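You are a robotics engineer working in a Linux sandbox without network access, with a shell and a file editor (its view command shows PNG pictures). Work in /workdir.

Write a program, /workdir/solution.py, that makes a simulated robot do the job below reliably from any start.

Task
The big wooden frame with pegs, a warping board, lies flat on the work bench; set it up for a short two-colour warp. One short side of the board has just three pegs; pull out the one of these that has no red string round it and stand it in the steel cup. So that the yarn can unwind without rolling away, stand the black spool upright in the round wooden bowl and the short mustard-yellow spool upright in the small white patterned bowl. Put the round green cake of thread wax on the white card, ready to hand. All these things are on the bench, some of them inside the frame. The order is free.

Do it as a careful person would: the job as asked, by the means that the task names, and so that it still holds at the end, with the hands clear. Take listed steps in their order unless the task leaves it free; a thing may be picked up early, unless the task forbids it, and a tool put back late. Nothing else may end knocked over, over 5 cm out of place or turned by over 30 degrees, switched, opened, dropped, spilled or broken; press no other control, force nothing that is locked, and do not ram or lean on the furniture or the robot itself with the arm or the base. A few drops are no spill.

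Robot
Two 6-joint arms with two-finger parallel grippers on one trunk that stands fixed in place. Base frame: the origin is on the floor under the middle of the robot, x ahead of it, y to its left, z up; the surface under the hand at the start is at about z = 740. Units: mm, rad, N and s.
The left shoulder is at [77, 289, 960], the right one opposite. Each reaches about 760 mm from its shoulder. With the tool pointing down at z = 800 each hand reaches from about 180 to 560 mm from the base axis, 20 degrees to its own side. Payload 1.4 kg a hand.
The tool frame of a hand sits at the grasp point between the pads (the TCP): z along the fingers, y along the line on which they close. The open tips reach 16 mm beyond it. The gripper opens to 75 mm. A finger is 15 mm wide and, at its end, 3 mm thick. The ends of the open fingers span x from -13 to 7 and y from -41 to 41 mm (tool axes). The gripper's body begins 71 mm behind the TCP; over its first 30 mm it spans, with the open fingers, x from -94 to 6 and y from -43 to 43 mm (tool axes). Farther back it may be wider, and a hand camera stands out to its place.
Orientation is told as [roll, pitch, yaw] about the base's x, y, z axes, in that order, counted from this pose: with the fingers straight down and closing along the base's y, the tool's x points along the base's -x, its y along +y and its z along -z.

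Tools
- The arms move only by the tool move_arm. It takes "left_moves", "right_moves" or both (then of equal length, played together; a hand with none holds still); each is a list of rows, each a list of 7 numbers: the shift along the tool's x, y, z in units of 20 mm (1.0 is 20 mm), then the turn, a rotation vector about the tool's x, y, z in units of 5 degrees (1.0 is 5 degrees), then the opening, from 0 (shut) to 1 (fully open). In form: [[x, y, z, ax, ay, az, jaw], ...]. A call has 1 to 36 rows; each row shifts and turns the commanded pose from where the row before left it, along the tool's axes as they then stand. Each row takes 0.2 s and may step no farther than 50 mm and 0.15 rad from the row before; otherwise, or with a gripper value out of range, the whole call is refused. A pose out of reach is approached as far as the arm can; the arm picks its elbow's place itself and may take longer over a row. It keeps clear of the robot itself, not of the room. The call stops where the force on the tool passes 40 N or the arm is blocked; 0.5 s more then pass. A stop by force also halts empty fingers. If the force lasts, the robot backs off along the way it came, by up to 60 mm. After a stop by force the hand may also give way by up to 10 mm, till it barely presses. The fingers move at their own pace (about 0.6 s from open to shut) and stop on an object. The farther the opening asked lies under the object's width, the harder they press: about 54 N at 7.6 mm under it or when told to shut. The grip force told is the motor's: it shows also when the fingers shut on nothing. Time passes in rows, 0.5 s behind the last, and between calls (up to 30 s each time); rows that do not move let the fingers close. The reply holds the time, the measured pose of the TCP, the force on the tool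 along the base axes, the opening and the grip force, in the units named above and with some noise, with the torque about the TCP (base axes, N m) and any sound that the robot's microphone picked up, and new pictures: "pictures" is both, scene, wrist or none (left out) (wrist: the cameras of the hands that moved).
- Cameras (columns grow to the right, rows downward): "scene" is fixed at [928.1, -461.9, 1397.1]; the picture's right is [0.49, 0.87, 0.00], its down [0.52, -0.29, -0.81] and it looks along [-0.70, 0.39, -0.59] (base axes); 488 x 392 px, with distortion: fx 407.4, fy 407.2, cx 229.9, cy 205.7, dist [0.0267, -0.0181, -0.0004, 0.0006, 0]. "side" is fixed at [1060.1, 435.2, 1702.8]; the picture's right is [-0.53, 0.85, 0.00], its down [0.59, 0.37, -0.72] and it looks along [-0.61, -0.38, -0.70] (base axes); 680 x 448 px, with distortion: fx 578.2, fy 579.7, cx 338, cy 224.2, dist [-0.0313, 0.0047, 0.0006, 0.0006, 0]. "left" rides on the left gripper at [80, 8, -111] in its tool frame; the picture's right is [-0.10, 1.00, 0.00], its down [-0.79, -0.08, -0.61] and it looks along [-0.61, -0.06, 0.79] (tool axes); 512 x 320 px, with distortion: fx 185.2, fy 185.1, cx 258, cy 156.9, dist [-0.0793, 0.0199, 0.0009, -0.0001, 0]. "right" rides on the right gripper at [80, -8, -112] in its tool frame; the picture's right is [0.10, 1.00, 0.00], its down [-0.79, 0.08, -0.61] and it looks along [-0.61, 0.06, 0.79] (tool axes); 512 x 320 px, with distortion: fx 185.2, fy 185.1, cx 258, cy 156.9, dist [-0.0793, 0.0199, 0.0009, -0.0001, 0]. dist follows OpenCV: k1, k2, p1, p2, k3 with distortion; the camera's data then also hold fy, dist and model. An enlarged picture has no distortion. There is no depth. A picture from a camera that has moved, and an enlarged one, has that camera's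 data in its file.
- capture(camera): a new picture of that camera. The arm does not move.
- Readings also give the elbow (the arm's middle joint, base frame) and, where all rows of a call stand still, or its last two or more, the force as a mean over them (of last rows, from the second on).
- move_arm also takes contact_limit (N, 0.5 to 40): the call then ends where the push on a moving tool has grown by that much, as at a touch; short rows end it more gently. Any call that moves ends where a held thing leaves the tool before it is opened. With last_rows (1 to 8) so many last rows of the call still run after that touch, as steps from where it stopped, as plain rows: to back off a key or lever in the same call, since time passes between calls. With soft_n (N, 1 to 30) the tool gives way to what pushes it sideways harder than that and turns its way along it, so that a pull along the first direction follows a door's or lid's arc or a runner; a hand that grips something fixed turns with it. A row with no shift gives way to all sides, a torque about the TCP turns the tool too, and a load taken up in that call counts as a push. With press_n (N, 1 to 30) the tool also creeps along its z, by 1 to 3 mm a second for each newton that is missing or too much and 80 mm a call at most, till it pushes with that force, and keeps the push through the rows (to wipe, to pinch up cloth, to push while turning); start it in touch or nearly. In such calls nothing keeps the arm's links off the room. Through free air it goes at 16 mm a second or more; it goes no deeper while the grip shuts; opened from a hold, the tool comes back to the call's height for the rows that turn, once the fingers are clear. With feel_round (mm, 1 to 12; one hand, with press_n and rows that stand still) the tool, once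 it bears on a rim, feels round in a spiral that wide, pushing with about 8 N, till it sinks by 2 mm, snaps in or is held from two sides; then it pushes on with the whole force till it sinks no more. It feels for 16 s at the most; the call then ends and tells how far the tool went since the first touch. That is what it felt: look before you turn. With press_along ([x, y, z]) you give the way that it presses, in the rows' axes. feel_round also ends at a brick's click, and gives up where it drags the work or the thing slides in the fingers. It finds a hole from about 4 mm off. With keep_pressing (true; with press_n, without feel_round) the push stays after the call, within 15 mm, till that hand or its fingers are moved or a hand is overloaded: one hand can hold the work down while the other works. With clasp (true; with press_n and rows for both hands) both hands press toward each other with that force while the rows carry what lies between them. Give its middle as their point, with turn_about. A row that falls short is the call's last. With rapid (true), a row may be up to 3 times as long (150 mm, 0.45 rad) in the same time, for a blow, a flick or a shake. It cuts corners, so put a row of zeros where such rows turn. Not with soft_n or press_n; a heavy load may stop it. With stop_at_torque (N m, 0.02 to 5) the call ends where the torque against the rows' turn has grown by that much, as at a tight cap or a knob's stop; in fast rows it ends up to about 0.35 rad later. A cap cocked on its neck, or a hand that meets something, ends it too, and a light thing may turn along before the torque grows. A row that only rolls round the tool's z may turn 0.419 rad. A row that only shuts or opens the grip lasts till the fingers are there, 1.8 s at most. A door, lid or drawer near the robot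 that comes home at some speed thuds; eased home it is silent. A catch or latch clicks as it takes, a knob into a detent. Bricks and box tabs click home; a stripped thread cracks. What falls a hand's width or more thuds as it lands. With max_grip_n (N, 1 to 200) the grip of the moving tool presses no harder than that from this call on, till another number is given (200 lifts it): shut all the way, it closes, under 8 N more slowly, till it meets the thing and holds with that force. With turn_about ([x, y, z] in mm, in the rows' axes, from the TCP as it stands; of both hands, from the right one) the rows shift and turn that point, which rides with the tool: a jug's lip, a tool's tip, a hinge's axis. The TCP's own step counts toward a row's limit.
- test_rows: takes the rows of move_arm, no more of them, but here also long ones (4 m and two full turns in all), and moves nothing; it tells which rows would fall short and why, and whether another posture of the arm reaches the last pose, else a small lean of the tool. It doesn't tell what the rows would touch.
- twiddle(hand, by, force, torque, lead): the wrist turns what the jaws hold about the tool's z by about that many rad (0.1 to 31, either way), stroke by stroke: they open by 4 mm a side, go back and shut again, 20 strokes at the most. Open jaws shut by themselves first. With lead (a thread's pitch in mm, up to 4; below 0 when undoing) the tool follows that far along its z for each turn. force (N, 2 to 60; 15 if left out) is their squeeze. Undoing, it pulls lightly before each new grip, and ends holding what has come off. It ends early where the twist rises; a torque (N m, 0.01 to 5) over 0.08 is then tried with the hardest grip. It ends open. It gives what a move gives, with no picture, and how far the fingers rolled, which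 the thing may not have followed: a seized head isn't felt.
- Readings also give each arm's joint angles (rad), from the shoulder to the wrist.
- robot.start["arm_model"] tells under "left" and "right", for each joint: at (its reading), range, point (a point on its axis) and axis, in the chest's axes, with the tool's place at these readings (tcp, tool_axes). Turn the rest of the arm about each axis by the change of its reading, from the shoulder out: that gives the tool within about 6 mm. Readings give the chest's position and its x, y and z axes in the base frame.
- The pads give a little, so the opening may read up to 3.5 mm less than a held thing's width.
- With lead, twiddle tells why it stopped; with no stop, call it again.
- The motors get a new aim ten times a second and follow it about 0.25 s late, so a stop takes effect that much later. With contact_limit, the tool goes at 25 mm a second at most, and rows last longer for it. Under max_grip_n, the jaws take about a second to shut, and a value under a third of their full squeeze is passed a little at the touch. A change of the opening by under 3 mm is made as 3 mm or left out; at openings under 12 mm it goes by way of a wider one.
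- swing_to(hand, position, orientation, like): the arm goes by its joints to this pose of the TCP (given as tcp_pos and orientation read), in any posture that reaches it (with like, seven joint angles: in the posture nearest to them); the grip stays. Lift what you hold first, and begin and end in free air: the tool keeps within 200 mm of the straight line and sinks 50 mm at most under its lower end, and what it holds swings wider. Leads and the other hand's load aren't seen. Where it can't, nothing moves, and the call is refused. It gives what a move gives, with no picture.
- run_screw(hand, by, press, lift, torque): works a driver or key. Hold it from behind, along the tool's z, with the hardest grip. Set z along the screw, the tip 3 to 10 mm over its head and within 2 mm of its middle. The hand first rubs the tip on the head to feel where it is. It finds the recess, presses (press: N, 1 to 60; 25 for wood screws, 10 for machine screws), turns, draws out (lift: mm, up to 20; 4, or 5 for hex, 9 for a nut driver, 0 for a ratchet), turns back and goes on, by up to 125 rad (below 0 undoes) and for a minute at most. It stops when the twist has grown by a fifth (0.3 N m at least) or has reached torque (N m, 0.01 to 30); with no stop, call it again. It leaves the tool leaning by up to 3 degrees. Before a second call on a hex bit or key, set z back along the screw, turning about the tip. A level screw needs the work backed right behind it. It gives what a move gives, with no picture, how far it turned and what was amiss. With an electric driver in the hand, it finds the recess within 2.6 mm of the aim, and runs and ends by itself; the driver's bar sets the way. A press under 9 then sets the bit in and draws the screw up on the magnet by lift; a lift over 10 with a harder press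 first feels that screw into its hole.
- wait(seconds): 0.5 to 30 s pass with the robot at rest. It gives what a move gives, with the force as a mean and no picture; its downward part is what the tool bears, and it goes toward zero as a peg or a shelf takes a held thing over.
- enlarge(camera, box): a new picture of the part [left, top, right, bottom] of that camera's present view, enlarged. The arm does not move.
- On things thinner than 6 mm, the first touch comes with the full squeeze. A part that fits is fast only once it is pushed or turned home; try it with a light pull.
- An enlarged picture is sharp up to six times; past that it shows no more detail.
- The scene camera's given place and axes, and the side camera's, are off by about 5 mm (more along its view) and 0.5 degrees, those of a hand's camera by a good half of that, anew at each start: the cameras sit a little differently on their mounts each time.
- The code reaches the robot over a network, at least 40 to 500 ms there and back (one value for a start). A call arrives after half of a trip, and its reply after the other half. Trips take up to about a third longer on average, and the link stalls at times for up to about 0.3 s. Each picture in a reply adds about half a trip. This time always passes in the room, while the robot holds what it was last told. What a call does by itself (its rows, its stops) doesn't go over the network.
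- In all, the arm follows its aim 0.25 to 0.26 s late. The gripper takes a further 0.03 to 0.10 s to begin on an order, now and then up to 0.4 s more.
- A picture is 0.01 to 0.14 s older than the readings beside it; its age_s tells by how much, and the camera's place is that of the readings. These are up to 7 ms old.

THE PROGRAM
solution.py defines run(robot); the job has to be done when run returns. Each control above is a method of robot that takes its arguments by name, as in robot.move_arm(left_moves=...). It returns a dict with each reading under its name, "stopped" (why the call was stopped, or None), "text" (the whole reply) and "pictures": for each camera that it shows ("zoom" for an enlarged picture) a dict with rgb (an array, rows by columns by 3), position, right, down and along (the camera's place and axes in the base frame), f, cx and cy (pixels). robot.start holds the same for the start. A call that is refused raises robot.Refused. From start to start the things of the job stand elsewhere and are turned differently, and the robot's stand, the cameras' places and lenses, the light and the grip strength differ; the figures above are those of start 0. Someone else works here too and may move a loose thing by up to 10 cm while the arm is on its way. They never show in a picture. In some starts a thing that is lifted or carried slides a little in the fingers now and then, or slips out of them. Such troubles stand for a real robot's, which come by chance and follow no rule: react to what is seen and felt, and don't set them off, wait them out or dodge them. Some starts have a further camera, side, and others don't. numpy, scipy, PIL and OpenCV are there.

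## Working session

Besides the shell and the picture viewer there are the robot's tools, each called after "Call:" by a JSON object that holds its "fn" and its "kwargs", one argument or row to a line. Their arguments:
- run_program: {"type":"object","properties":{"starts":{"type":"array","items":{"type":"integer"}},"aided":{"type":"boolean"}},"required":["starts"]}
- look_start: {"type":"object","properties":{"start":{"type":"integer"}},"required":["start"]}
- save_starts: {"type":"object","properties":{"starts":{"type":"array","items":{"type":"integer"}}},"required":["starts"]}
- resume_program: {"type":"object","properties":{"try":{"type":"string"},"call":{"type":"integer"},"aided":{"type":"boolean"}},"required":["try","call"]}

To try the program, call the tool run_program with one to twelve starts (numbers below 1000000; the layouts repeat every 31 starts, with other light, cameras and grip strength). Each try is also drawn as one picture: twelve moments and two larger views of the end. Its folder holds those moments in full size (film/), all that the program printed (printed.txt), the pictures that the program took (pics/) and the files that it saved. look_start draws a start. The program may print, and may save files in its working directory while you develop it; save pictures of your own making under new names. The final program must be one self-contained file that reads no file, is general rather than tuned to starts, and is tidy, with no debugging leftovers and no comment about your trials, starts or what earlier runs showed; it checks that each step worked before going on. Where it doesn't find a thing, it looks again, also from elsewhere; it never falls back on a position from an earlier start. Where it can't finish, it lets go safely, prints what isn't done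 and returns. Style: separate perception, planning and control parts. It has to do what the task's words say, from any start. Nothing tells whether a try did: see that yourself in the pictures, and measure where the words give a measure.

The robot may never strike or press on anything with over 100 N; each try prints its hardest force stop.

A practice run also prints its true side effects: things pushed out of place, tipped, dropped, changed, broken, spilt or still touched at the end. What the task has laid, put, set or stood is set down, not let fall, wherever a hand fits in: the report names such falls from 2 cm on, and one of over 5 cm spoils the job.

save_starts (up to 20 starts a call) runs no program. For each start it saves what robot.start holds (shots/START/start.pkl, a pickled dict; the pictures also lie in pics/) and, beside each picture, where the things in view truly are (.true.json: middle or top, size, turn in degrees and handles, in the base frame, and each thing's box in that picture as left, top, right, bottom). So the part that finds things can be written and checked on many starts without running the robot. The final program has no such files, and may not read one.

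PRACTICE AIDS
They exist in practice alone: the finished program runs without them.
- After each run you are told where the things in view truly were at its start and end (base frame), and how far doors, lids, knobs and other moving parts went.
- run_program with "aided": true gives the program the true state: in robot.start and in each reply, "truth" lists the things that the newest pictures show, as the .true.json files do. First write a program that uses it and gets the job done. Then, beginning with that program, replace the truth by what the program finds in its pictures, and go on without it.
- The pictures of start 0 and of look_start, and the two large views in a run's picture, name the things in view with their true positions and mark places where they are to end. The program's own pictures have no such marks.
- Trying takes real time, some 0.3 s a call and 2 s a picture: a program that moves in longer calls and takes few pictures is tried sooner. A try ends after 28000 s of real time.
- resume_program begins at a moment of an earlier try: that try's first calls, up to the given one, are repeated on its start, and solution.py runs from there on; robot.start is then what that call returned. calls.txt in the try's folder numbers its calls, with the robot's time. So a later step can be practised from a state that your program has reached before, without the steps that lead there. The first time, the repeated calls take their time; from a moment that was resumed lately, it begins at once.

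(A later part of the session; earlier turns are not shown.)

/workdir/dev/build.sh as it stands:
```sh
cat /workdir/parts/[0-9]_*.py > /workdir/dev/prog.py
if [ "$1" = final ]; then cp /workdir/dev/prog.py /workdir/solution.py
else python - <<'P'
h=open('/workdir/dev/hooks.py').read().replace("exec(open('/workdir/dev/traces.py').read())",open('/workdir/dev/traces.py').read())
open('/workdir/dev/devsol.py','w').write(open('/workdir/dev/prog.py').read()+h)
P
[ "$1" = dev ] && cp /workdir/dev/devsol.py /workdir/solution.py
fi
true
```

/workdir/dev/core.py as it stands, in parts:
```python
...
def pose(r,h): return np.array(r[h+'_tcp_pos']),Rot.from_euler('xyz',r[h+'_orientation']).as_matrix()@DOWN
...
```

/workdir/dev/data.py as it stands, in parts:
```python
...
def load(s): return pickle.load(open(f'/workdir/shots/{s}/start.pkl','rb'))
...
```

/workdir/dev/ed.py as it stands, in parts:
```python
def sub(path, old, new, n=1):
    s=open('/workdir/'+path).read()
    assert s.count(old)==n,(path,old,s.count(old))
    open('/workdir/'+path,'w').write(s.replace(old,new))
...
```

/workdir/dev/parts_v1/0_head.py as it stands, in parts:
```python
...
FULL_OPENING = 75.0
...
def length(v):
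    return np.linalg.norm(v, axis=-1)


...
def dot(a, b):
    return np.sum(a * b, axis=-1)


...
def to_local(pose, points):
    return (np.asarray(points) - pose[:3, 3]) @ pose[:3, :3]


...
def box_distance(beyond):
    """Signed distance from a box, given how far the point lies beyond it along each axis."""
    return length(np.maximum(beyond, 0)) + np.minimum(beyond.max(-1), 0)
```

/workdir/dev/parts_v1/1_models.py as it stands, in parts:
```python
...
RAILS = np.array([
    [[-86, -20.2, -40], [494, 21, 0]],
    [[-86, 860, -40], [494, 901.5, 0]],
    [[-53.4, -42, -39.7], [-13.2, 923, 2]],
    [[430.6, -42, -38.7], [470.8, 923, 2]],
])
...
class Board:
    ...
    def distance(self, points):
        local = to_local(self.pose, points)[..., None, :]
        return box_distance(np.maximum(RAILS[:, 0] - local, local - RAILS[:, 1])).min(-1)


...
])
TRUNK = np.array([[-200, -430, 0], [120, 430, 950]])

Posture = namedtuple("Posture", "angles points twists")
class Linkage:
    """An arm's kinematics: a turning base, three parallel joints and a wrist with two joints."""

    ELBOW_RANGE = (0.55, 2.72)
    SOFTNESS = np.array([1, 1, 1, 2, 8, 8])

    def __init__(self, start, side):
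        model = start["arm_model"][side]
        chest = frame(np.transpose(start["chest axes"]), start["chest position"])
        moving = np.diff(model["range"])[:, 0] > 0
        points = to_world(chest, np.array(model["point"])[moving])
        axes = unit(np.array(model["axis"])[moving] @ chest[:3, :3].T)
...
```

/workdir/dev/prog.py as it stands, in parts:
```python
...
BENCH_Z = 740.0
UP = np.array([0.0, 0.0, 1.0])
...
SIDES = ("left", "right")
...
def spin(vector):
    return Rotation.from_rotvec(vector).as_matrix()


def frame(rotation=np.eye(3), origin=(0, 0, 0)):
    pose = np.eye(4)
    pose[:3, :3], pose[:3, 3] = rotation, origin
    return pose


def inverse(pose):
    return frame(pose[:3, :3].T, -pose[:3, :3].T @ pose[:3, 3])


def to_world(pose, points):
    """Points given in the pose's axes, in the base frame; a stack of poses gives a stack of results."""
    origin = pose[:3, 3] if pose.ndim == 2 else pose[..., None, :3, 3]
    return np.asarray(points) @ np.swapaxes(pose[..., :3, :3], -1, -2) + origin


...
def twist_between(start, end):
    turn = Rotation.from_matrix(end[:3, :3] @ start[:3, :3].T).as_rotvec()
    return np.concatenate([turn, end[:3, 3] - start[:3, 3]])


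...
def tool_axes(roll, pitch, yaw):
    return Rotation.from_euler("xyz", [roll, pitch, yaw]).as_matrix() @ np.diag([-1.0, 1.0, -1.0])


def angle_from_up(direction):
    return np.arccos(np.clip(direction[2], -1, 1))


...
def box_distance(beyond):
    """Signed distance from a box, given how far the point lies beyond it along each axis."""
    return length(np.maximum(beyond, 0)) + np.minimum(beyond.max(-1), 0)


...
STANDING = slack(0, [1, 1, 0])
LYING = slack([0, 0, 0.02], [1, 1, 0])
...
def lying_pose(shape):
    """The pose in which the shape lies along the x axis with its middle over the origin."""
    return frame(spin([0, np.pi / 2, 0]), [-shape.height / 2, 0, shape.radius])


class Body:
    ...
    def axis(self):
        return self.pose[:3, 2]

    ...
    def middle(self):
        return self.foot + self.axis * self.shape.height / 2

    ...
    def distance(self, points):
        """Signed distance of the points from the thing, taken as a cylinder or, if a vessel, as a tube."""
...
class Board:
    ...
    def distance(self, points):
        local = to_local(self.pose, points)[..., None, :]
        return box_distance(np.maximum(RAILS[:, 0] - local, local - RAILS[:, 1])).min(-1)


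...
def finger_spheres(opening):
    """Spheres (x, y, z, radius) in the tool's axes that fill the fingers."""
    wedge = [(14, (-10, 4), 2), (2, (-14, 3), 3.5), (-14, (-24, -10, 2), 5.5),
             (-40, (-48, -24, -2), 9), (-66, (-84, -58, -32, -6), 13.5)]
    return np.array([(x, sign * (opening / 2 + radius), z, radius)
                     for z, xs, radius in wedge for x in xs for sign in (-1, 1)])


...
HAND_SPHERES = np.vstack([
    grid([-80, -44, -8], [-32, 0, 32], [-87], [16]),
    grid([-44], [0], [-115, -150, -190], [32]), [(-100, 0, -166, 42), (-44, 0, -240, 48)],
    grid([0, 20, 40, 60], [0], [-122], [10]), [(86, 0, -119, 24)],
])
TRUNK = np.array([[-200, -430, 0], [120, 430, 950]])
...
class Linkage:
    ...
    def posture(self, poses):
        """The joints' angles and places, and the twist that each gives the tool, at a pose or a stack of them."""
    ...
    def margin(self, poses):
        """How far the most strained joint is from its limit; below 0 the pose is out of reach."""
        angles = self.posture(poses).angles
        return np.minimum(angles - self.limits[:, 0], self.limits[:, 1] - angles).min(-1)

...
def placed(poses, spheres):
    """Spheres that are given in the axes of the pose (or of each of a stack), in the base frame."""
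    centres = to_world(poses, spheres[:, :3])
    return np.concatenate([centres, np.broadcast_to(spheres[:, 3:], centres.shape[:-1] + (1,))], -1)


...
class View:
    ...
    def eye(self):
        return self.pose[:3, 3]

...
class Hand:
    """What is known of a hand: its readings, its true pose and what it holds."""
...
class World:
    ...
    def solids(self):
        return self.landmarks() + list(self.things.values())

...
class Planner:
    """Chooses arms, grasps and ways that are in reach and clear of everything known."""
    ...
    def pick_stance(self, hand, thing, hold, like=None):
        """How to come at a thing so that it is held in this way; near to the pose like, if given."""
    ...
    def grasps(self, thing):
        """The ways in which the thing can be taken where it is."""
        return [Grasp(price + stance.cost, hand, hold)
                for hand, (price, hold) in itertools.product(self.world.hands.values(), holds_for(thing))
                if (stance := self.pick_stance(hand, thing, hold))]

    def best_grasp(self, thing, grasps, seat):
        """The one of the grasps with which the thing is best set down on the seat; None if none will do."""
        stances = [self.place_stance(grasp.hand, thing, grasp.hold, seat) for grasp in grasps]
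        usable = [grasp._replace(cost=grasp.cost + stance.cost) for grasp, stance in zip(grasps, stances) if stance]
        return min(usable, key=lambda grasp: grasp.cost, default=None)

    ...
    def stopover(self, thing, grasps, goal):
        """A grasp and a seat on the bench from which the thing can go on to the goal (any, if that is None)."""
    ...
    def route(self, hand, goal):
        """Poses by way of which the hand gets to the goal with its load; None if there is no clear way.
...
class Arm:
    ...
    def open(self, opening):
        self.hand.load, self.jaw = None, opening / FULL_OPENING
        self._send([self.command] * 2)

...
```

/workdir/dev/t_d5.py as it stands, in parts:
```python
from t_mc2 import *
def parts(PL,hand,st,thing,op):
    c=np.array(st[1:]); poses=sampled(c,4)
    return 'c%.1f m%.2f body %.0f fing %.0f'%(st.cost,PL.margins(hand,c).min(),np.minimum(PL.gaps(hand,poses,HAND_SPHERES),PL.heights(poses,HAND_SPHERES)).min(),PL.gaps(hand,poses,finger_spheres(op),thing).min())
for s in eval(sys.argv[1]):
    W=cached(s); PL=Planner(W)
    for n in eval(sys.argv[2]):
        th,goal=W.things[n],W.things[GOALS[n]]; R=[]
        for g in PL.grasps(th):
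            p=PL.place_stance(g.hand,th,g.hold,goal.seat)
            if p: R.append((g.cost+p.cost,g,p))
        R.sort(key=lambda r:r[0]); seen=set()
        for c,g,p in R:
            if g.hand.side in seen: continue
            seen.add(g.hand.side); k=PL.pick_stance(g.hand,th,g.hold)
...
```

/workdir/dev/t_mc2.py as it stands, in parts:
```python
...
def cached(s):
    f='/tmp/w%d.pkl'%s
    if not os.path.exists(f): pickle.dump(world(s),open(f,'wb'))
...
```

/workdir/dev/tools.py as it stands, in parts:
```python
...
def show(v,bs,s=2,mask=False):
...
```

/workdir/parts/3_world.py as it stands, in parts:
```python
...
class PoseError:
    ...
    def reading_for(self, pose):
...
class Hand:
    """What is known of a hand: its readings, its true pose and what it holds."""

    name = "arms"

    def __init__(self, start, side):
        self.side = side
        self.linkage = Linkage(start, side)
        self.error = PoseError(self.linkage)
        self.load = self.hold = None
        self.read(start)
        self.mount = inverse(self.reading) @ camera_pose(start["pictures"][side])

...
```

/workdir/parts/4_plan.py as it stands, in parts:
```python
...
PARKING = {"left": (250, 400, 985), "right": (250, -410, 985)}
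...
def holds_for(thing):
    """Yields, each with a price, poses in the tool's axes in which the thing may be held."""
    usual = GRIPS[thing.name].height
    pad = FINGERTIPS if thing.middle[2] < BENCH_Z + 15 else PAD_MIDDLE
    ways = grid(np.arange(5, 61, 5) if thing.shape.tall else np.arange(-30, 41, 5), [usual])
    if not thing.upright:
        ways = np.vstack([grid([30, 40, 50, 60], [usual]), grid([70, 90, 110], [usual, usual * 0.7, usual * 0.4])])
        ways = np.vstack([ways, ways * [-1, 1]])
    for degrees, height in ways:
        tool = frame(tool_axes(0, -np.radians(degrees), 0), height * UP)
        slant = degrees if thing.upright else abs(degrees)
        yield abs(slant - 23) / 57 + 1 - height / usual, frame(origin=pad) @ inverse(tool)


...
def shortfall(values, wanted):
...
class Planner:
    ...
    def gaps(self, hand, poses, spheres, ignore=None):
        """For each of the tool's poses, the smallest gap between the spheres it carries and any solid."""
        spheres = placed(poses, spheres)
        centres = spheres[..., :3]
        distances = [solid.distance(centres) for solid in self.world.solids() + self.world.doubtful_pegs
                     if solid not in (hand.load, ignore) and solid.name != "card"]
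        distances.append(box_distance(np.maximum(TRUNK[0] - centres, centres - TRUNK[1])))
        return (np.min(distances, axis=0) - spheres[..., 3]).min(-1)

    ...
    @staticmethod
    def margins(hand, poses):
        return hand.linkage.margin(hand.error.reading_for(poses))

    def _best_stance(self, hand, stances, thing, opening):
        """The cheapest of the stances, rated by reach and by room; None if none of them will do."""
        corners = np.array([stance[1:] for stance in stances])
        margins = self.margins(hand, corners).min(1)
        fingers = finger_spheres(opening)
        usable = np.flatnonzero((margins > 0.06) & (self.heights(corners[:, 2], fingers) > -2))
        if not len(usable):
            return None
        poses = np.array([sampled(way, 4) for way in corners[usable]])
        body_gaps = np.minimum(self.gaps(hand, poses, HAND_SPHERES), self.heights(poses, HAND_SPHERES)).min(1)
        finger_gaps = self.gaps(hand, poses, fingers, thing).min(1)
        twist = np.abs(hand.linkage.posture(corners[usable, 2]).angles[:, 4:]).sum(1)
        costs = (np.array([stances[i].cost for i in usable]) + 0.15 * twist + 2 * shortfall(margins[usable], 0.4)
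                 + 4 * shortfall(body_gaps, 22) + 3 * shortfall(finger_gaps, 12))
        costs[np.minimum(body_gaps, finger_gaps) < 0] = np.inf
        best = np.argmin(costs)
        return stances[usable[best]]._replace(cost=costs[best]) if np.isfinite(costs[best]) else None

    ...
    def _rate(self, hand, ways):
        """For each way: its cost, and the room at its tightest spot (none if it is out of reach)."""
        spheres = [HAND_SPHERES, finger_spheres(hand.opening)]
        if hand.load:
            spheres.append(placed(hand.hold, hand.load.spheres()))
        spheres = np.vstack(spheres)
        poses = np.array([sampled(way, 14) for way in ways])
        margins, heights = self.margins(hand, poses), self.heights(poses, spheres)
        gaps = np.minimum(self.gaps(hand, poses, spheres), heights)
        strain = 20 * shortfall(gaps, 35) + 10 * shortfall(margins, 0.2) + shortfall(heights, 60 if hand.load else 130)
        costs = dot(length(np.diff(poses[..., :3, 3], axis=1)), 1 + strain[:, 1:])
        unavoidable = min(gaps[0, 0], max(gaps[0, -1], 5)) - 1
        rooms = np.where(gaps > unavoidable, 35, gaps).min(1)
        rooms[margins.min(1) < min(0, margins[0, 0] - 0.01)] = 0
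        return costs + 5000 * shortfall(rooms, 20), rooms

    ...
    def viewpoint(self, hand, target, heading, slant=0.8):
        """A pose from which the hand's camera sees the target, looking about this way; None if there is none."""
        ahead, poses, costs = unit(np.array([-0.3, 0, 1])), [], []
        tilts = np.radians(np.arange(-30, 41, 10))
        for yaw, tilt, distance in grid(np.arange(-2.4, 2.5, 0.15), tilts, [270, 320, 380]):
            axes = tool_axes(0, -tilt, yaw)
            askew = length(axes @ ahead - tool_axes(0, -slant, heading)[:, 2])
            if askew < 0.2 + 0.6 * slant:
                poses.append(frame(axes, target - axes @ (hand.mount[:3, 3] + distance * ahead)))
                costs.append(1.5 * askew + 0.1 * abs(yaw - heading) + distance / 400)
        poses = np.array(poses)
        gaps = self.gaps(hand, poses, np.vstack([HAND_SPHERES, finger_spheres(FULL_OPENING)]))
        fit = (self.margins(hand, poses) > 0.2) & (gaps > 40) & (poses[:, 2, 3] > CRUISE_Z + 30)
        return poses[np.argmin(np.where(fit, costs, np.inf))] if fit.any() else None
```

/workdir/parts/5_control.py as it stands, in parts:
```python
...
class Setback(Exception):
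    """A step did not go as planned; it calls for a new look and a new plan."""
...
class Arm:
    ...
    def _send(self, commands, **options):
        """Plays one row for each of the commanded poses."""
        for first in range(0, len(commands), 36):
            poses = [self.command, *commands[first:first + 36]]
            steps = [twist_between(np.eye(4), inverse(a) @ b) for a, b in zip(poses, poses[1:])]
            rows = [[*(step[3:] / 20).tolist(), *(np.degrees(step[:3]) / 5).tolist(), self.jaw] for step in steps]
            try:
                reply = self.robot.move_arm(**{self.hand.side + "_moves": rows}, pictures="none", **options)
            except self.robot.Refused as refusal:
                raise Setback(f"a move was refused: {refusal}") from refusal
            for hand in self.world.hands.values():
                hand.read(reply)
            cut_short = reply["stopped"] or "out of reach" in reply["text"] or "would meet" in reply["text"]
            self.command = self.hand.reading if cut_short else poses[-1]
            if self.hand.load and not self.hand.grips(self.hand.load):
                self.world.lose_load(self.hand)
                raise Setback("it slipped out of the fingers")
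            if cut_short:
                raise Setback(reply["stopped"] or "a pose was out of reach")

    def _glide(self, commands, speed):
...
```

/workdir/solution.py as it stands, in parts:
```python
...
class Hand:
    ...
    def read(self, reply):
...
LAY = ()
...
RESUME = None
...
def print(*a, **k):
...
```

```bash
cd /workdir; sh dev/build.sh; cp dev/prog.py solution.py; cat >> solution.py <<'E'

import pickle
def run(robot):
    rng = np.random.default_rng(0); out = []
    hands = {s: Hand(robot.start, s) for s in SIDES}
    for i in range(900):
        side = 'right'; hand = hands[side]
        y = rng.uniform(-480, 330); z = rng.uniform(750, 990); tilt = np.radians(rng.uniform(-30, 65))
        yaw = np.arctan2(y + 289, 250) + rng.uniform(-1.5, 1.5) * (rng.random() < 0.6) + rng.normal(0, 0.15)
        poses = [frame(tool_axes(0, -tilt, yaw), (x, y, z)) for x in np.arange(400, 139, -8)]
        if hand.linkage.margin(poses[5]) < 0: continue
        ch = [hand.reading] + poses
        steps = [twist_between(np.eye(4), inverse(a) @ b) for a, b in zip(ch, ch[1:])]
        rows = [[*(s[3:] / 20).tolist(), *(np.degrees(s[:3]) / 5).tolist(), 1.0] for s in steps]
        try: r = robot.test_rows(right_moves=rows)
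        except robot.Refused as e: out.append((poses, 'REFUSED %s' % e)); continue
        out.append((poses, r['text']))
    pickle.dump((out, {k: v for k, v in robot.start.items()}), open('reach.pkl', 'wb'))
    print(len(out))
E
```

```text
(no output)
```

Call:
{"fn": "run_program", "kwargs": {
  "starts": [0],
  "aided": true
}}

```text
start 0: the program ran to its end; ended at 84 s after 611 calls; force stops 0; side effects: none; picture: runs/033_start0/film.png
truly, at the start (base frame, mm): idle peg middle [380.0, -144.0, 863.0], turned -90.0 degrees; steel cup top [360.0, 100.0, 744.0], turned -90.0 degrees; yarn spool middle [370.0, 260.0, 797.0], turned -90.0 degrees; wooden bowl top [500.0, 190.0, 747.0], turned -90.0 degrees; yarn spool middle [252.0, -371.0, 779.0], turned 102.0 degrees; patterned bowl top [389.0, -298.0, 744.0], turned 145.0 degrees; wax cake middle [420.0, 0.0, 748.0], turned -90.0 degrees; warp card middle [510.0, 70.0, 740.0], turned -86.0 degrees; steel cup middle [360.0, 100.0, 798.0], turned -90.0 degrees; wooden bowl middle [500.0, 190.0, 770.0], turned -90.0 degrees; patterned bowl middle [389.0, -298.0, 768.0], turned 145.0 degrees; warping board middle [515.0, 295.0, 776.0], turned -90.0 degrees; old warp slip middle [515.0, -75.0, 740.0], its own corners [[483.0, -9.0, 740.0], [472.0, -135.0, 740.0], [547.0, -142.0, 740.0], [558.0, -15.0, 740.0]], 100% lying open; zero key middle [562.0, -501.0, 775.0], slid to -0.0 (shut 0.0, open 4.0); end counter middle [550.0, -520.0, 757.0], turned -90.0 degrees; count key middle [562.0, -535.0, 775.0], slid to -0.0 (shut 0.0, open 4.0)
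truly, at the end (base frame, mm): idle peg middle [380.0, -144.0, 863.0], turned -90.0 degrees; steel cup top [360.0, 100.0, 744.0], turned -90.0 degrees; yarn spool middle [370.0, 260.0, 797.0], turned -90.0 degrees; wooden bowl top [500.0, 190.0, 747.0], turned -90.0 degrees; yarn spool middle [252.0, -371.0, 779.0], turned 102.0 degrees; patterned bowl top [389.0, -298.0, 744.0], turned 145.0 degrees; wax cake middle [420.0, 0.0, 748.0], turned -90.0 degrees; warp card middle [510.0, 70.0, 740.0], turned -86.0 degrees; steel cup middle [360.0, 100.0, 798.0], turned -90.0 degrees; wooden bowl middle [500.0, 190.0, 770.0], turned -90.0 degrees; patterned bowl middle [389.0, -298.0, 768.0], turned 145.0 degrees; warping board middle [515.0, 295.0, 776.0], turned -90.0 degrees; old warp slip middle [515.0, -75.0, 740.0], its own corners [[483.0, -9.0, 740.0], [472.0, -135.0, 740.0], [547.0, -142.0, 740.0], [558.0, -15.0, 740.0]], 100% lying open; zero key middle [562.0, -501.0, 775.0], slid to -0.0 (shut 0.0, open 4.0); end counter middle [550.0, -520.0, 757.0], turned -90.0 degrees; count key middle [562.0, -535.0, 775.0], slid to -0.0 (shut 0.0, open 4.0)
truly, parts that move: zero key slides from 0 (shut) to 4 (open) mm: -0 at the start, -0 to -0 on the way, -0 at the end; count key slides from 0 (shut) to 4 (open) mm: -0 at the start, -0 to -0 on the way, -0 at the end
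611
```

```bash
cd /workdir/dev; python - <<'E'
import pickle,re,collections
out,st=pickle.load(open('../runs/033_start0/reach.pkl','rb'))
for p,t in out[:3]: print(t[:420],'\n')
print(collections.Counter(re.sub(r'[-\d.]+','N',m) for p,t in out for m in re.findall(r'row \d+: ([^;)]*)',t)).most_common(10))
E
```

```text
right hand would fall short: row 1, 2, 3, 4, 5, 6, 7, 8, 9, 10, 11, 12, 13, 14, 15, 16, 17, 18, 19, 20, 21, 22, 23, 24, 25, 26, 27, 28, 29, 30, 31, 32, 33 (row 1: the arm would meet the other arm; short by 33.0 mm and 0.052 rad; another posture of the arm reaches the last pose) 

right hand would fall short: row 1, 2, 3, 4, 5, 6, 7, 8, 9, 10, 11, 12, 13, 14, 15, 16, 17, 18, 19, 20, 21, 22, 23, 24, 25, 26, 27, 28, 29, 30, 31, 32, 33 (row 1: the arm would meet the other arm; short by 225.0 mm and 0.384 rad; no clear posture reaches the last pose from here) 

right hand would fall short: row 1, 2, 29, 30, 31, 32, 33 (row 1: joint 4 at its end (1 is at the shoulder); short by 18.0 mm and 0.035 rad; no clear posture reaches the last pose from here) 

[("the arm would meet the robot's body", 294), ('the arm would meet the other arm', 162), ('joint N at its end (N is at the shoulder', 39), ('joint N, N at its end (N is at the shoulder', 2)]
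```

```bash
cd /workdir/dev; export OMP_NUM_THREADS=1; cat > t_reach.py <<'E'
import pickle,re,collections
from prog import *
out,st=pickle.load(open('../runs/033_start0/reach.pkl','rb'))
H=Hand(st,'right'); L=H.linkage
OK,BAD=[],[]
for p,t in out:
    p=np.array(p)
    m=re.search(r'short: row ([\d, ]+)\(row \d+: ([^;]*)',t)
    if not m: OK+=list(p[::2]); continue
    if 'body' not in m[2]: continue
    rows=[int(x) for x in re.findall(r'\d+',m[1])]
    if rows[0]>1: OK+=list(p[:rows[0]-1]); BAD.append(p[rows[0]-1])
OK,BAD=np.array(OK),np.array(BAD)
def elbow(P): return L.posture(P).angles[...,2]+0.24
def tgap(P,T=TRUNK):
    s=placed(P,np.vstack([HAND_SPHERES,finger_spheres(75)])); c=s[...,:3]
    return box_distance(np.maximum(T[0]-c,c-T[1]))-s[...,3]
if __name__=='__main__':
    print(len(OK),len(BAD))
    g=tgap(BAD); e=elbow(BAD); S=np.vstack([HAND_SPHERES,finger_spheres(75)])
    print('gap at refusal',np.percentile(g.min(1),[0,5,25,50,75,95,100]).round())
    print('elbow at refusal',np.percentile(e,[0,5,25,50,75,95,100]).round(2))
    fp=(g.min(1)>0)&(L.margin(BAD)>0.06); print('wrongly allowed',fp.sum())
    for i in np.argsort(-g.min(1)*fp)[:22]:
        k=g[i].argmin(); print(BAD[i][:3,3].round(),'h%d t%d'%(np.degrees(np.arctan2(-BAD[i][0,1],BAD[i][1,1])),np.degrees(angle_from_up(-BAD[i][:3,2]))),'gap %d'%g[i,k],S[k],to_world(BAD[i],S[k,:3]).round(),'elbow %.2f'%e[i])
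    go=tgap(OK).min(1); print('ok gap',np.percentile(go,[0,0.5,2,5]).round(),'ok elbow',np.percentile(elbow(OK),[90,95,99,100]).round(2))
E
python t_reach.py
```

```text
8580 294
gap at refusal [-72. -47. -18.  10.  29.  39.  63.]
elbow at refusal [1.95 2.18 2.44 2.57 2.72 2.87 3.01]
wrongly allowed 124
[ 192. -277.  972.] h5 t26 gap 62 [  2.   43.  -14.    5.5] [ 180. -235.  983.] elbow 2.37
[ 208. -278.  982.] h6 t32 gap 61 [  86.    0. -119.   24.] [  72. -294. 1036.] elbow 2.37
[ 216. -326.  957.] h-15 t23 gap 57 [  86.    0. -119.   24.] [  94. -292. 1032.] elbow 2.38
[ 224. -359.  959.] h-21 t28 gap 48 [  86.    0. -119.   24.] [ 101. -311. 1023.] elbow 2.40
[ 200. -332.  918.] h3 t10 gap 45 [  86.    0. -119.   24.] [  94. -337. 1020.] elbow 2.43
[ 248. -439.  750.] h-54 t10 gap 43 [  86.    0. -119.   24.] [ 187. -353.  852.] elbow 2.51
[ 200. -306.  857.] h50 t24 gap 41 [ 4.  39.5 14.   2. ] [ 163. -288.  846.] elbow 2.36
[ 232. -182.  784.] h94 t15 gap 40 [-84.   51.  -66.   13.5] [174. -87. 825.] elbow 2.31
[ 200. -449.  775.] h54 t28 gap 40 [ 4.  39.5 14.   2. ] [ 162. -434.  765.] elbow 2.54
[ 200. -217.  827.] h56 t27 gap 39 [ 4.  39.5 14.   2. ] [ 162. -204.  816.] elbow 2.19
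[232. -56. 768.] h108 t32 gap 39 [-84.   51.  -66.   13.5] [173. -39. 869.] elbow 2.44
[ 296. -423.  767.] h-27 t24 gap 38 [  86.    0. -119.   24.] [ 183. -364.  840.] elbow 2.62
[ 280. -364.  753.] h-25 t11 gap 38 [  86.    0. -119.   24.] [ 183. -319.  853.] elbow 2.55
[256. -48. 776.] h130 t11 gap 38 [-84.   51.  -66.   13.5] [172. -29. 857.] elbow 2.12
[ 200. -218.  765.] h62 t29 gap 38 [ 4.  39.5 14.   2. ] [ 160. -210.  755.] elbow 2.21
[224. -80. 796.] h67 t13 gap 37 [  86.    0. -119.   24.] [ 182. -183.  892.] elbow 2.35
[ 232. -370.  796.] h64 t37 gap 37 [ -6.   51.  -66.   13.5] [ 171. -380.  852.] elbow 2.58
[ 200. -413.  960.] h-50 t33 gap 37 [  86.    0. -119.   24.] [ 113. -306. 1011.] elbow 2.44
[ 272. -440.  755.] h-39 t17 gap 36 [  86.    0. -119.   24.] [ 181. -364.  842.] elbow 2.56
[ 224. -376.  956.] h-38 t32 gap 36 [  86.    0. -119.   24.] [ 117. -292. 1010.] elbow 2.44
[ 232. -300.  917.] h-3 t14 gap 36 [  86.    0. -119.   24.] [ 119. -292. 1010.] elbow 2.41
[ 272. -211.  761.] h-41 t21 gap 36 [  86.    0. -119.   24.] [ 180. -130.  841.] elbow 2.60
ok gap [-93. -56. -32. -13.] ok elbow [2.62 2.7  2.83 2.98]
```

```bash
cd /workdir/dev; export OMP_NUM_THREADS=1; cat > t_reach2.py <<'E'
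from t_reach import *
S=np.vstack([HAND_SPHERES,finger_spheres(75)])
s=placed(OK,S).reshape(-1,4)
ys=np.arange(-560,200,40); zs=np.arange(740,1200,30)
print('     ',' '.join('%4d'%y for y in ys))
for z in zs[::-1]:
    row=[]
    for y in ys:
        m=(abs(s[:,1]-y)<20)&(abs(s[:,2]-z)<15)
        row.append('%4d'%(s[m,0]-s[m,3]).min() if m.any() else '   .')
    print('%5d'%z,' '.join(row))
print(L.base)
E
python t_reach2.py
```

```text
      -560 -520 -480 -440 -400 -360 -320 -280 -240 -200 -160 -120  -80  -40    0   40   80  120  160
 1190    .    .   30   82  123   53   57   82   88   59   83  -28   62   75  115    .    .    .    .
 1160    .   63   99   11   31   -5   57   90   87  -28   38  -19   62   86    .    .    .    .    .
 1130   65  132   68  -45   93   39   94   51   36  -50  -65  -58   -8   24   42    .    .    .    .
 1100    .  107  -13    5    9  -81   24   69   27    0  -71  -81    9  -47  111   66    .    .    .
 1070   85   65   88    8  -24   14   46   28   -1  -40  -16  -23  -58    5   70   88   88    .    .
 1040  113   89   12   47   36   31   15   46    8   38    8  -13   10   33   53   69   87    .    .
 1010  142   90   -2   21   34  -17   78  100  102   36   31  -15   14   49   56   59   78   74    .
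  980  119   69   57    8    1    7   97  101   89   11    7  -14    1   32    5   69   68   90    .
  950  102   56   20  -20    8   42  102  110   85  -11   -9  -26   -7    4   60   68   62   84    .
  920  112   96   -9   23  -14   33  100   94   69   22  -16   34   -7  -25   58   86   79   94    .
  890   95   85   81   97   55   78   89   84   91   -3   95   13  -22   60   98   78  156  101    .
  860    .   97   89  100   99  137  130  101  105  102  104  100  102  152  109  117  160  177    .
  830  171  110   95  122  151  147  153  153  155  162  148  164  152  152  151  163  163  195    .
  800  141  123   99  123  167  162  166  168  164  163  161  165  149  155  160  175  161  181    .
  770    .  123  105  116  164  144  148  172  148  166  149  139  160  140  136  179  256  200    .
  740    .  301  196  115  177  157  160  172  161  166  162  186  159  170  259  292    .    .    .
[  60.04  -300.212  959.9  ]
```

```bash
cd /workdir/dev; export OMP_NUM_THREADS=1; cat > t_reach3.py <<'E'
from t_reach import *
S=np.vstack([HAND_SPHERES,finger_spheres(75)])
def gap(P,X,Y,Z,X2,Y2,Z2):
    return np.minimum(tgap(P,np.array([[-200,-Y,0],[X,Y,Z]])).min(1),tgap(P,np.array([[0,-300-Y2,0],[X2,-300+Y2,Z2]])).min(1))
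ok=OK[(L.margin(OK)>0)&(OK[:,0,3]<300)][::3]
for par in [(120,430,950,0,0,0),(160,420,870,115,60,1040),(160,430,880,115,60,1040),(165,430,880,120,60,1040),(165,440,880,120,65,1040),(160,440,890,120,65,1040),(165,440,900,120,65,1050),(160,430,950,120,65,1050)]:
    g=gap(BAD,*par); m=L.margin(BAD)>0.0
    print(par,'wrongly allowed',((g>0)&m).sum(),'by>6:',((g>6)&m).sum(),'wrongly barred %.3f'%(gap(ok,*par)<0).mean())
par=(165,430,880,120,60,1040); g=gap(BAD,*par); e=elbow(BAD); a=L.posture(BAD).angles
for i in np.flatnonzero((g>0)&(L.margin(BAD)>0)):
    print(BAD[i][:3,3].round(),'h%d t%d'%(np.degrees(np.arctan2(-BAD[i][0,1],BAD[i][1,1])),np.degrees(angle_from_up(-BAD[i][:3,2]))),'gap %d'%g[i],a[i].round(2))
hi=BAD[(g>0)&(e>2.72)]; print('beyond elbow limit and clear of boxes',len(hi),elbow(hi).round(2) if len(hi) else '')
E
python t_reach3.py
```

```text
(120, 430, 950, 0, 0, 0) wrongly allowed 138 by>6: 126 wrongly barred 0.140
(160, 420, 870, 115, 60, 1040) wrongly allowed 32 by>6: 5 wrongly barred 0.132
(160, 430, 880, 115, 60, 1040) wrongly allowed 26 by>6: 3 wrongly barred 0.175
(165, 430, 880, 120, 60, 1040) wrongly allowed 5 by>6: 1 wrongly barred 0.206
(165, 440, 880, 120, 65, 1040) wrongly allowed 4 by>6: 1 wrongly barred 0.213
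(160, 440, 890, 120, 65, 1040) wrongly allowed 14 by>6: 0 wrongly barred 0.222
(165, 440, 900, 120, 65, 1050) wrongly allowed 1 by>6: 0 wrongly barred 0.289
(160, 430, 950, 120, 65, 1050) wrongly allowed 10 by>6: 0 wrongly barred 0.423
[144. -49. 945.] h20 t64 gap 14 [ 1.76 -0.27  2.2   0.88 -1.1   1.2 ]
[ 240. -425.  936.] h-49 t48 gap 0 [-0.43 -0.83  2.43  0.75 -0.31  0.3 ]
[ 152. -370.  908.] h29 t9 gap 5 [-0.23 -0.37  2.22  1.42 -0.11 -0.73]
[ 144. -342.  955.] h-23 t1 gap 4 [-0.45 -0.56  2.08  1.59  0.   -0.03]
[ 200. -430.  838.] h-70 t11 gap 1 [-0.77 -0.16  2.31  0.82 -0.09  0.45]
beyond elbow limit and clear of boxes 0 
```

```bash
cd /workdir/dev; export OMP_NUM_THREADS=1; cat > t_reach4.py <<'E'
from t_reach import *
S=np.vstack([HAND_SPHERES,finger_spheres(75)])
def gap(P,X,Y,Z,X2,Y2,Z2,M):
    return np.minimum(tgap(P,np.array([[-200,-Y,0],[X,Y,Z]])).min(1),tgap(P,np.array([[0,-300-Y2,0],[X2,-300+Y2,Z2]])).min(1))-M
L.limits[2,1]=2.95-0.24
ok=OK[(L.margin(OK)>0)&(OK[:,0,3]<300)][::4]; bad=BAD[L.margin(BAD)>0]; R=[]
for X,Y,Z,X2,Y2,Z2,M in itertools.product((120,125,130),(400,),(845,855,865),(85,95),(30,40),(1000,1015),(30,35)):
    par=X,Y,Z,X2,Y2,Z2,M; g=gap(bad,*par)
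    R.append(((g>6).sum(),round(float((gap(ok,*par)<6).mean()),3),par))
R.sort(); best=9
for r in R:
    if r[1]<best: best=r[1]; print(r)
    if r[0]>12: break
E
python t_reach4.py; python - <<'E'
import sys; sys.path.insert(0,'/workdir/dev')
from tools import *
print(np.ptp([load(s)['chest position'] for s in list(range(31))],axis=0))
E
```

```text
(np.int64(0), 0.332, (130, 400, 865, 85, 30, 1015, 35))
(np.int64(1), 0.291, (130, 400, 855, 85, 30, 1015, 35))
(np.int64(2), 0.279, (130, 400, 855, 85, 30, 1000, 35))
(np.int64(4), 0.261, (130, 400, 845, 85, 30, 1015, 35))
(np.int64(5), 0.248, (130, 400, 845, 85, 30, 1000, 35))
(np.int64(7), 0.232, (130, 400, 855, 85, 30, 1015, 30))
(np.int64(8), 0.224, (130, 400, 855, 85, 30, 1000, 30))
(np.int64(9), 0.198, (130, 400, 845, 85, 30, 1015, 30))
(np.int64(10), 0.19, (130, 400, 845, 85, 30, 1000, 30))
[0.4 0.4 0.5]
```

```bash
cd /workdir; export OMP_NUM_THREADS=1; rm -rf dev/parts_v2; cp -r parts dev/parts_v2; python - <<'E'
import sys; sys.path.insert(0,'dev')
from ed import *
sub('parts/0_head.py','''    return length(np.maximum(beyond, 0)) + np.minimum(beyond.max(-1), 0)
''','''    return length(np.maximum(beyond, 0)) + np.minimum(beyond.max(-1), 0)


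def distance_from_boxes(boxes, points):
    """Signed distance of the points from the nearest of the boxes, each given by two opposite corners."""
    return np.min([box_distance(np.maximum(low - points, points - high)) for low, high in boxes], axis=0)
''',1)
sub('parts/1_models.py','''        local = to_local(self.pose, points)[..., None, :]
        return box_distance(np.maximum(RAILS[:, 0] - local, local - RAILS[:, 1])).min(-1)
''','''        return distance_from_boxes(RAILS, to_local(self.pose, points))
''',1)
sub('parts/1_models.py','''TRUNK = np.array([[-200, -430, 0], [120, 430, 950]])
''','''OPEN_HAND_SPHERES = np.vstack([HAND_SPHERES, finger_spheres(FULL_OPENING)])
HAND_BOX = np.array([[-110, -65, -16], [95, 65, 300]])  # Round the TCP of a hand that points down.
TRUNK_AND_SHOULDERS = np.array([
    [[-200, -400, 0], [130, 400, 855]],
    [[0, -330, 0], [85, -270, 1005]],
    [[0, 270, 0], [85, 330, 1005]],
])
SELF_CLEARANCE = 35  # The robot does not let a hand come nearer to the rest of it.
''',1)
sub('parts/1_models.py','ELBOW_RANGE = (0.55, 2.72)','ELBOW_RANGE = (0.55, 2.92)',1)
sub('parts/3_world.py','''    """What is known of a hand: its readings, its true pose and what it holds."""''','''    """What is known of a hand: its readings, its true pose, what it holds and where it has been stopped."""''',1)
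sub('parts/3_world.py','''        self.load = self.hold = None
''','''        self.load = self.hold = None
        self.snags = []
''',1)
sub('parts/4_plan.py','''        distances.append(box_distance(np.maximum(TRUNK[0] - centres, centres - TRUNK[1])))
''','''        distances.append(distance_from_boxes(TRUNK_AND_SHOULDERS, centres))
''',1)
sub('parts/4_plan.py','''    def margins(hand, poses):
        return hand.linkage.margin(hand.error.reading_for(poses))
''','''    def margins(hand, poses):
        """How far each pose is from the joints' limits and from the rest of the robot; below 0 it is out of reach."""
        readings = hand.error.reading_for(poses)
        spheres = placed(readings, OPEN_HAND_SPHERES)
        boxes = [*TRUNK_AND_SHOULDERS, *(HAND_BOX + PARKING[side] for side in SIDES if side != hand.side)]
        gaps = (distance_from_boxes(boxes, spheres[..., :3]) - spheres[..., 3]).min(-1) - SELF_CLEARANCE
        return np.minimum(hand.linkage.margin(readings), gaps / 75)

    @staticmethod
    def snags(hand, poses):
        """For each pose, how many times the hand has been stopped close to it."""
        counts = np.zeros(poses.shape[:-2])
        for snag in hand.snags:
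            apart = length(np.swapaxes(poses - snag, -1, -2))
            counts += (apart[..., 3] < 30) & (apart[..., :3].max(-1) < 0.35)
        return counts
''',1)
sub('parts/4_plan.py','''                 + 4 * shortfall(body_gaps, 22) + 3 * shortfall(finger_gaps, 12))''','''                 + 4 * shortfall(body_gaps, 22) + 3 * shortfall(finger_gaps, 12) + 4 * self.snags(hand, poses).max(1))''',1)
sub('parts/4_plan.py','''        costs = dot(length(np.diff(poses[..., :3, 3], axis=1)), 1 + strain[:, 1:])
''','''        costs = dot(length(np.diff(poses[..., :3, 3], axis=1)), (1 + strain + 20 * self.snags(hand, poses))[:, 1:])
''',1)
sub('parts/4_plan.py','''self.gaps(hand, poses, np.vstack([HAND_SPHERES, finger_spheres(FULL_OPENING)]))''','''self.gaps(hand, poses, OPEN_HAND_SPHERES)''',1)
sub('parts/4_plan.py','''np.arange(5, 61, 5) if thing.shape.tall''','''np.arange(-20, 61, 5) if thing.shape.tall''',1)
sub('parts/5_control.py','''            if cut_short:
                raise Setback(''','''            if cut_short:
                self.hand.snags.append(self.hand.pose)
                raise Setback(''',1)
E
grep -n "TRUNK\b" parts/*.py; awk 'length>120' parts/*.py; sh dev/build.sh; rm -f /tmp/w[0-9]*.pkl; cd dev; (python t_d5.py "[23, 5, 0]" "['mustard spool']" > /tmp/a.txt; python t_d5.py "[0,5,23]" "['wax','black spool','peg']" >> /tmp/a.txt) & python t_d5.py "[13,22,1,15]" "['wax','mustard spool']" > /tmp/b.txt; wait; cat /tmp/a.txt /tmp/b.txt
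```

```text
23 [ 240. -350.] mus r 1.3 t4 | pick c0.2 m0.31 body 46 fing 51 | place c0.6 m0.36 body 68 fing 7
5 [ 230. -270.] mus r 1.4 t4 | pick c0.3 m0.27 body 34 fing 26 | place c0.6 m0.43 body 68 fing 7
0 [ 260. -380.] mus r 0.8 t24 | pick c0.3 m0.33 body 41 fing 55 | place c0.4 m0.58 body 46 fing 8
0 [420. -10.] wax l 0.3 t15 | pick c0.1 m0.68 body 27 fing 26 | place c0.1 m0.60 body 27 fing 22
0 [420. -10.] wax r 0.9 t20 | pick c0.0 m0.73 body 26 fing 25 | place c0.8 m0.39 body 42 fing 24
0 [370. 250.] bla l 0.1 t20 | pick c0.0 m0.58 body 33 fing 57 | place c0.0 m0.81 body 32 fing 19
0 [ 390. -150.] peg l 0.2 t31 | pick c0.0 m0.42 body 41 fing 95 | place c0.0 m0.67 body 95 fing 16
0 [ 390. -150.] peg r 0.3 t35 | pick c0.1 m0.79 body 42 fing 96 | place c0.0 m0.43 body 92 fing 16
5 [420.  -0.] wax l 0.3 t15 | pick c0.1 m0.53 body 28 fing 26 | place c0.1 m0.47 body 27 fing 22
5 [420.  -0.] wax r 0.8 t20 | pick c0.0 m0.80 body 26 fing 24 | place c0.8 m0.23 body 52 fing 18
5 [370. 260.] bla l 0.1 t25 | pick c0.0 m0.56 body 32 fing 56 | place c0.0 m0.79 body 21 fing 19
5 [370. 260.] bla r 3.2 t59 | pick c2.4 m0.07 body 12 fing 13 | place c0.1 m0.56 body 38 fing 19
5 [ 390. -150.] peg r 0.2 t29 | pick c0.1 m0.72 body 41 fing 96 | place c0.0 m0.35 body 95 fing 16
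5 [ 390. -150.] peg l 0.3 t36 | pick c0.0 m0.52 body 42 fing 95 | place c0.0 m0.64 body 92 fing 16
23 [430. -60.] wax l 0.3 t20 | pick c0.2 m0.42 body 20 fing 18 | place c0.0 m0.45 body 25 fing 18
23 [430. -60.] wax r 0.4 t20 | pick c0.0 m0.86 body 26 fing 23 | place c0.3 m0.26 body 50 fing 12
23 [380. 200.] bla l 0.1 t20 | pick c0.0 m0.70 body 33 fing 54 | place c0.0 m0.65 body 30 fing 19
23 [380. 200.] bla r 0.9 t45 | pick c0.3 m0.30 body 20 fing 40 | place c0.2 m0.37 body 18 fing 19
23 [ 390. -200.] peg r 0.2 t25 | pick c0.1 m0.61 body 40 fing 97 | place c0.0 m0.36 body 98 fing 16
23 [ 390. -200.] peg l 0.4 t41 | pick c0.1 m0.35 body 44 fing 95 | place c0.0 m0.72 body 88 fing 16
13 [510.  -0.] wax l 2.9 t20 | pick c0.8 m0.19 body 17 fing 19 | place c2.1 m0.19 body 16 fing 8
13 [510.  -0.] wax r 5.3 t29 | pick c3.0 m0.74 body 3 fing 24 | place c2.2 m0.07 body 20 fing 28
13 [ 450. -240.] mus r 0.5 t25 | pick c0.0 m0.86 body 35 fing 19 | place c0.4 m1.00 body 60 fing 8
22 [520.  -0.] wax l 2.0 t20 | pick c0.4 m0.29 body 17 fing 19 | place c1.6 m0.28 body 17 fing 8
22 [ 350. -350.] mus r 0.5 t25 | pick c0.0 m0.45 body 41 fing 54 | place c0.4 m0.86 body 45 fing 8
1 [470. -10.] wax l 0.7 t20 | pick c0.2 m0.64 body 18 fing 20 | place c0.5 m0.48 body 21 fing 13
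1 [470. -10.] wax r 1.4 t24 | pick c0.4 m0.83 body 15 fing 25 | place c1.0 m0.28 body 30 fing 27
1 [ 360. -250.] mus r 0.6 t24 | pick c0.1 m0.53 body 41 fing 13 | place c0.4 m0.50 body 61 fing 8
15 [520. -50.] wax r 3.9 t29 | pick c3.0 m0.86 body 3 fing 24 | place c0.8 m0.36 body 22 fing 25
15 [520. -50.] wax l 4.2 t24 | pick c2.4 m0.31 body 6 fing 10 | place c1.7 m0.15 body 16 fing 9
15 [ 320. -410.] mus r 0.5 t24 | pick c0.1 m0.43 body 41 fing 64 | place c0.4 m0.93 body 27 fing 8
```

```bash
cd /workdir/dev; export OMP_NUM_THREADS=1; cat > t_d6.py <<'E'
"""The mustard spool close to the robot, standing or lying: plans and routes."""
from t_mc2 import *
rng=np.random.default_rng(int(sys.argv[3])); C=collections.Counter(); T=[]
for s in eval(sys.argv[1]):
    W=cached(s); PL=Planner(W); th,g=W.things['mustard spool'],W.things['white bowl']; edge=W.board.pose[0,3]-115
    for h in W.hands.values(): h.pose=h.reading=frame(tool_axes(0,0,0),PARKING[h.side])
    for k in range(int(sys.argv[2])):
        mode=('up','lie')[k%2]
        while True:
            p=np.array([rng.uniform(edge+10,edge+90),rng.uniform(-470,-200),BENCH_Z])
            th.pose,th.freedom=(frame(origin=p),STANDING) if mode=='up' else (frame(spin(rng.uniform(0,6.3)*UP),p)@lying_pose(th.shape),LYING)
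            sp=placed(th.pose,th.spheres())
            if all((o.distance(sp[:,:3])-sp[:,3]).min()>8 for o in W.solids() if o is not th): break
        t0=time.process_time(); G=PL.grasps(th); r=PL.best_grasp(th,G,g.seat); res='direct'
        if not r:
            r=PL.stopover(th,G,g); res='stop' if r else 'NONE'; r=r and r[0]
        if r:
            st=PL.pick_stance(r.hand,th,r.hold); res+=r.hand.side[0]
            if PL.route(r.hand,st.far) is None: res+=' NOROUTE'
        T.append(time.process_time()-t0); C[mode,res]+=1
        if 'NO' in res: print(s,mode,res,th.middle[:2].round(),(10*th.axis[:2]).round(),len(G),flush=True)
print(sorted(C.items()),np.percentile(T,[50,90,100]))
E
python t_d6.py "[0,5,23,0,5,23]" 10 1 > /tmp/a.txt & python t_d6.py "[1,13,22,15]" 6 2 > /tmp/b.txt; head -5 t_mc4.py >> /tmp/b.txt; wait; cat /tmp/a.txt /tmp/b.txt
```

```text
[(('lie', 'directr'), 14), (('lie', 'stopr'), 16), (('up', 'directr'), 30)] [1.47 5.   7.18]
[(('lie', 'directr'), 5), (('lie', 'stopr'), 7), (('up', 'directr'), 12)] [1.92 5.06 9.03]
"""Moved or toppled things: is there a plan, and are there routes for it?"""
from t_mc2 import *
def put(h,pose): h.reading=h.error.reading_for(pose); h.place()
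def legs(W,PL,th,g,seat):
    h=g.hand; bad=[]; old=th.pose
```

```bash
cd /workdir; sh dev/build.sh dev; python - <<'E'
s=open('solution.py').read()
s=s.replace("def run(robot):\n    if RESUME","def run(robot):\n    global LAY\n    if robot.start['left_tcp_pos'][0] * 10 % 2 < 1: LAY = ('mustard spool',)\n    print('LAY', LAY)\n    if RESUME")
open('solution.py','w').write(s)
E
grep -c "global LAY" solution.py
```

```text
1
```

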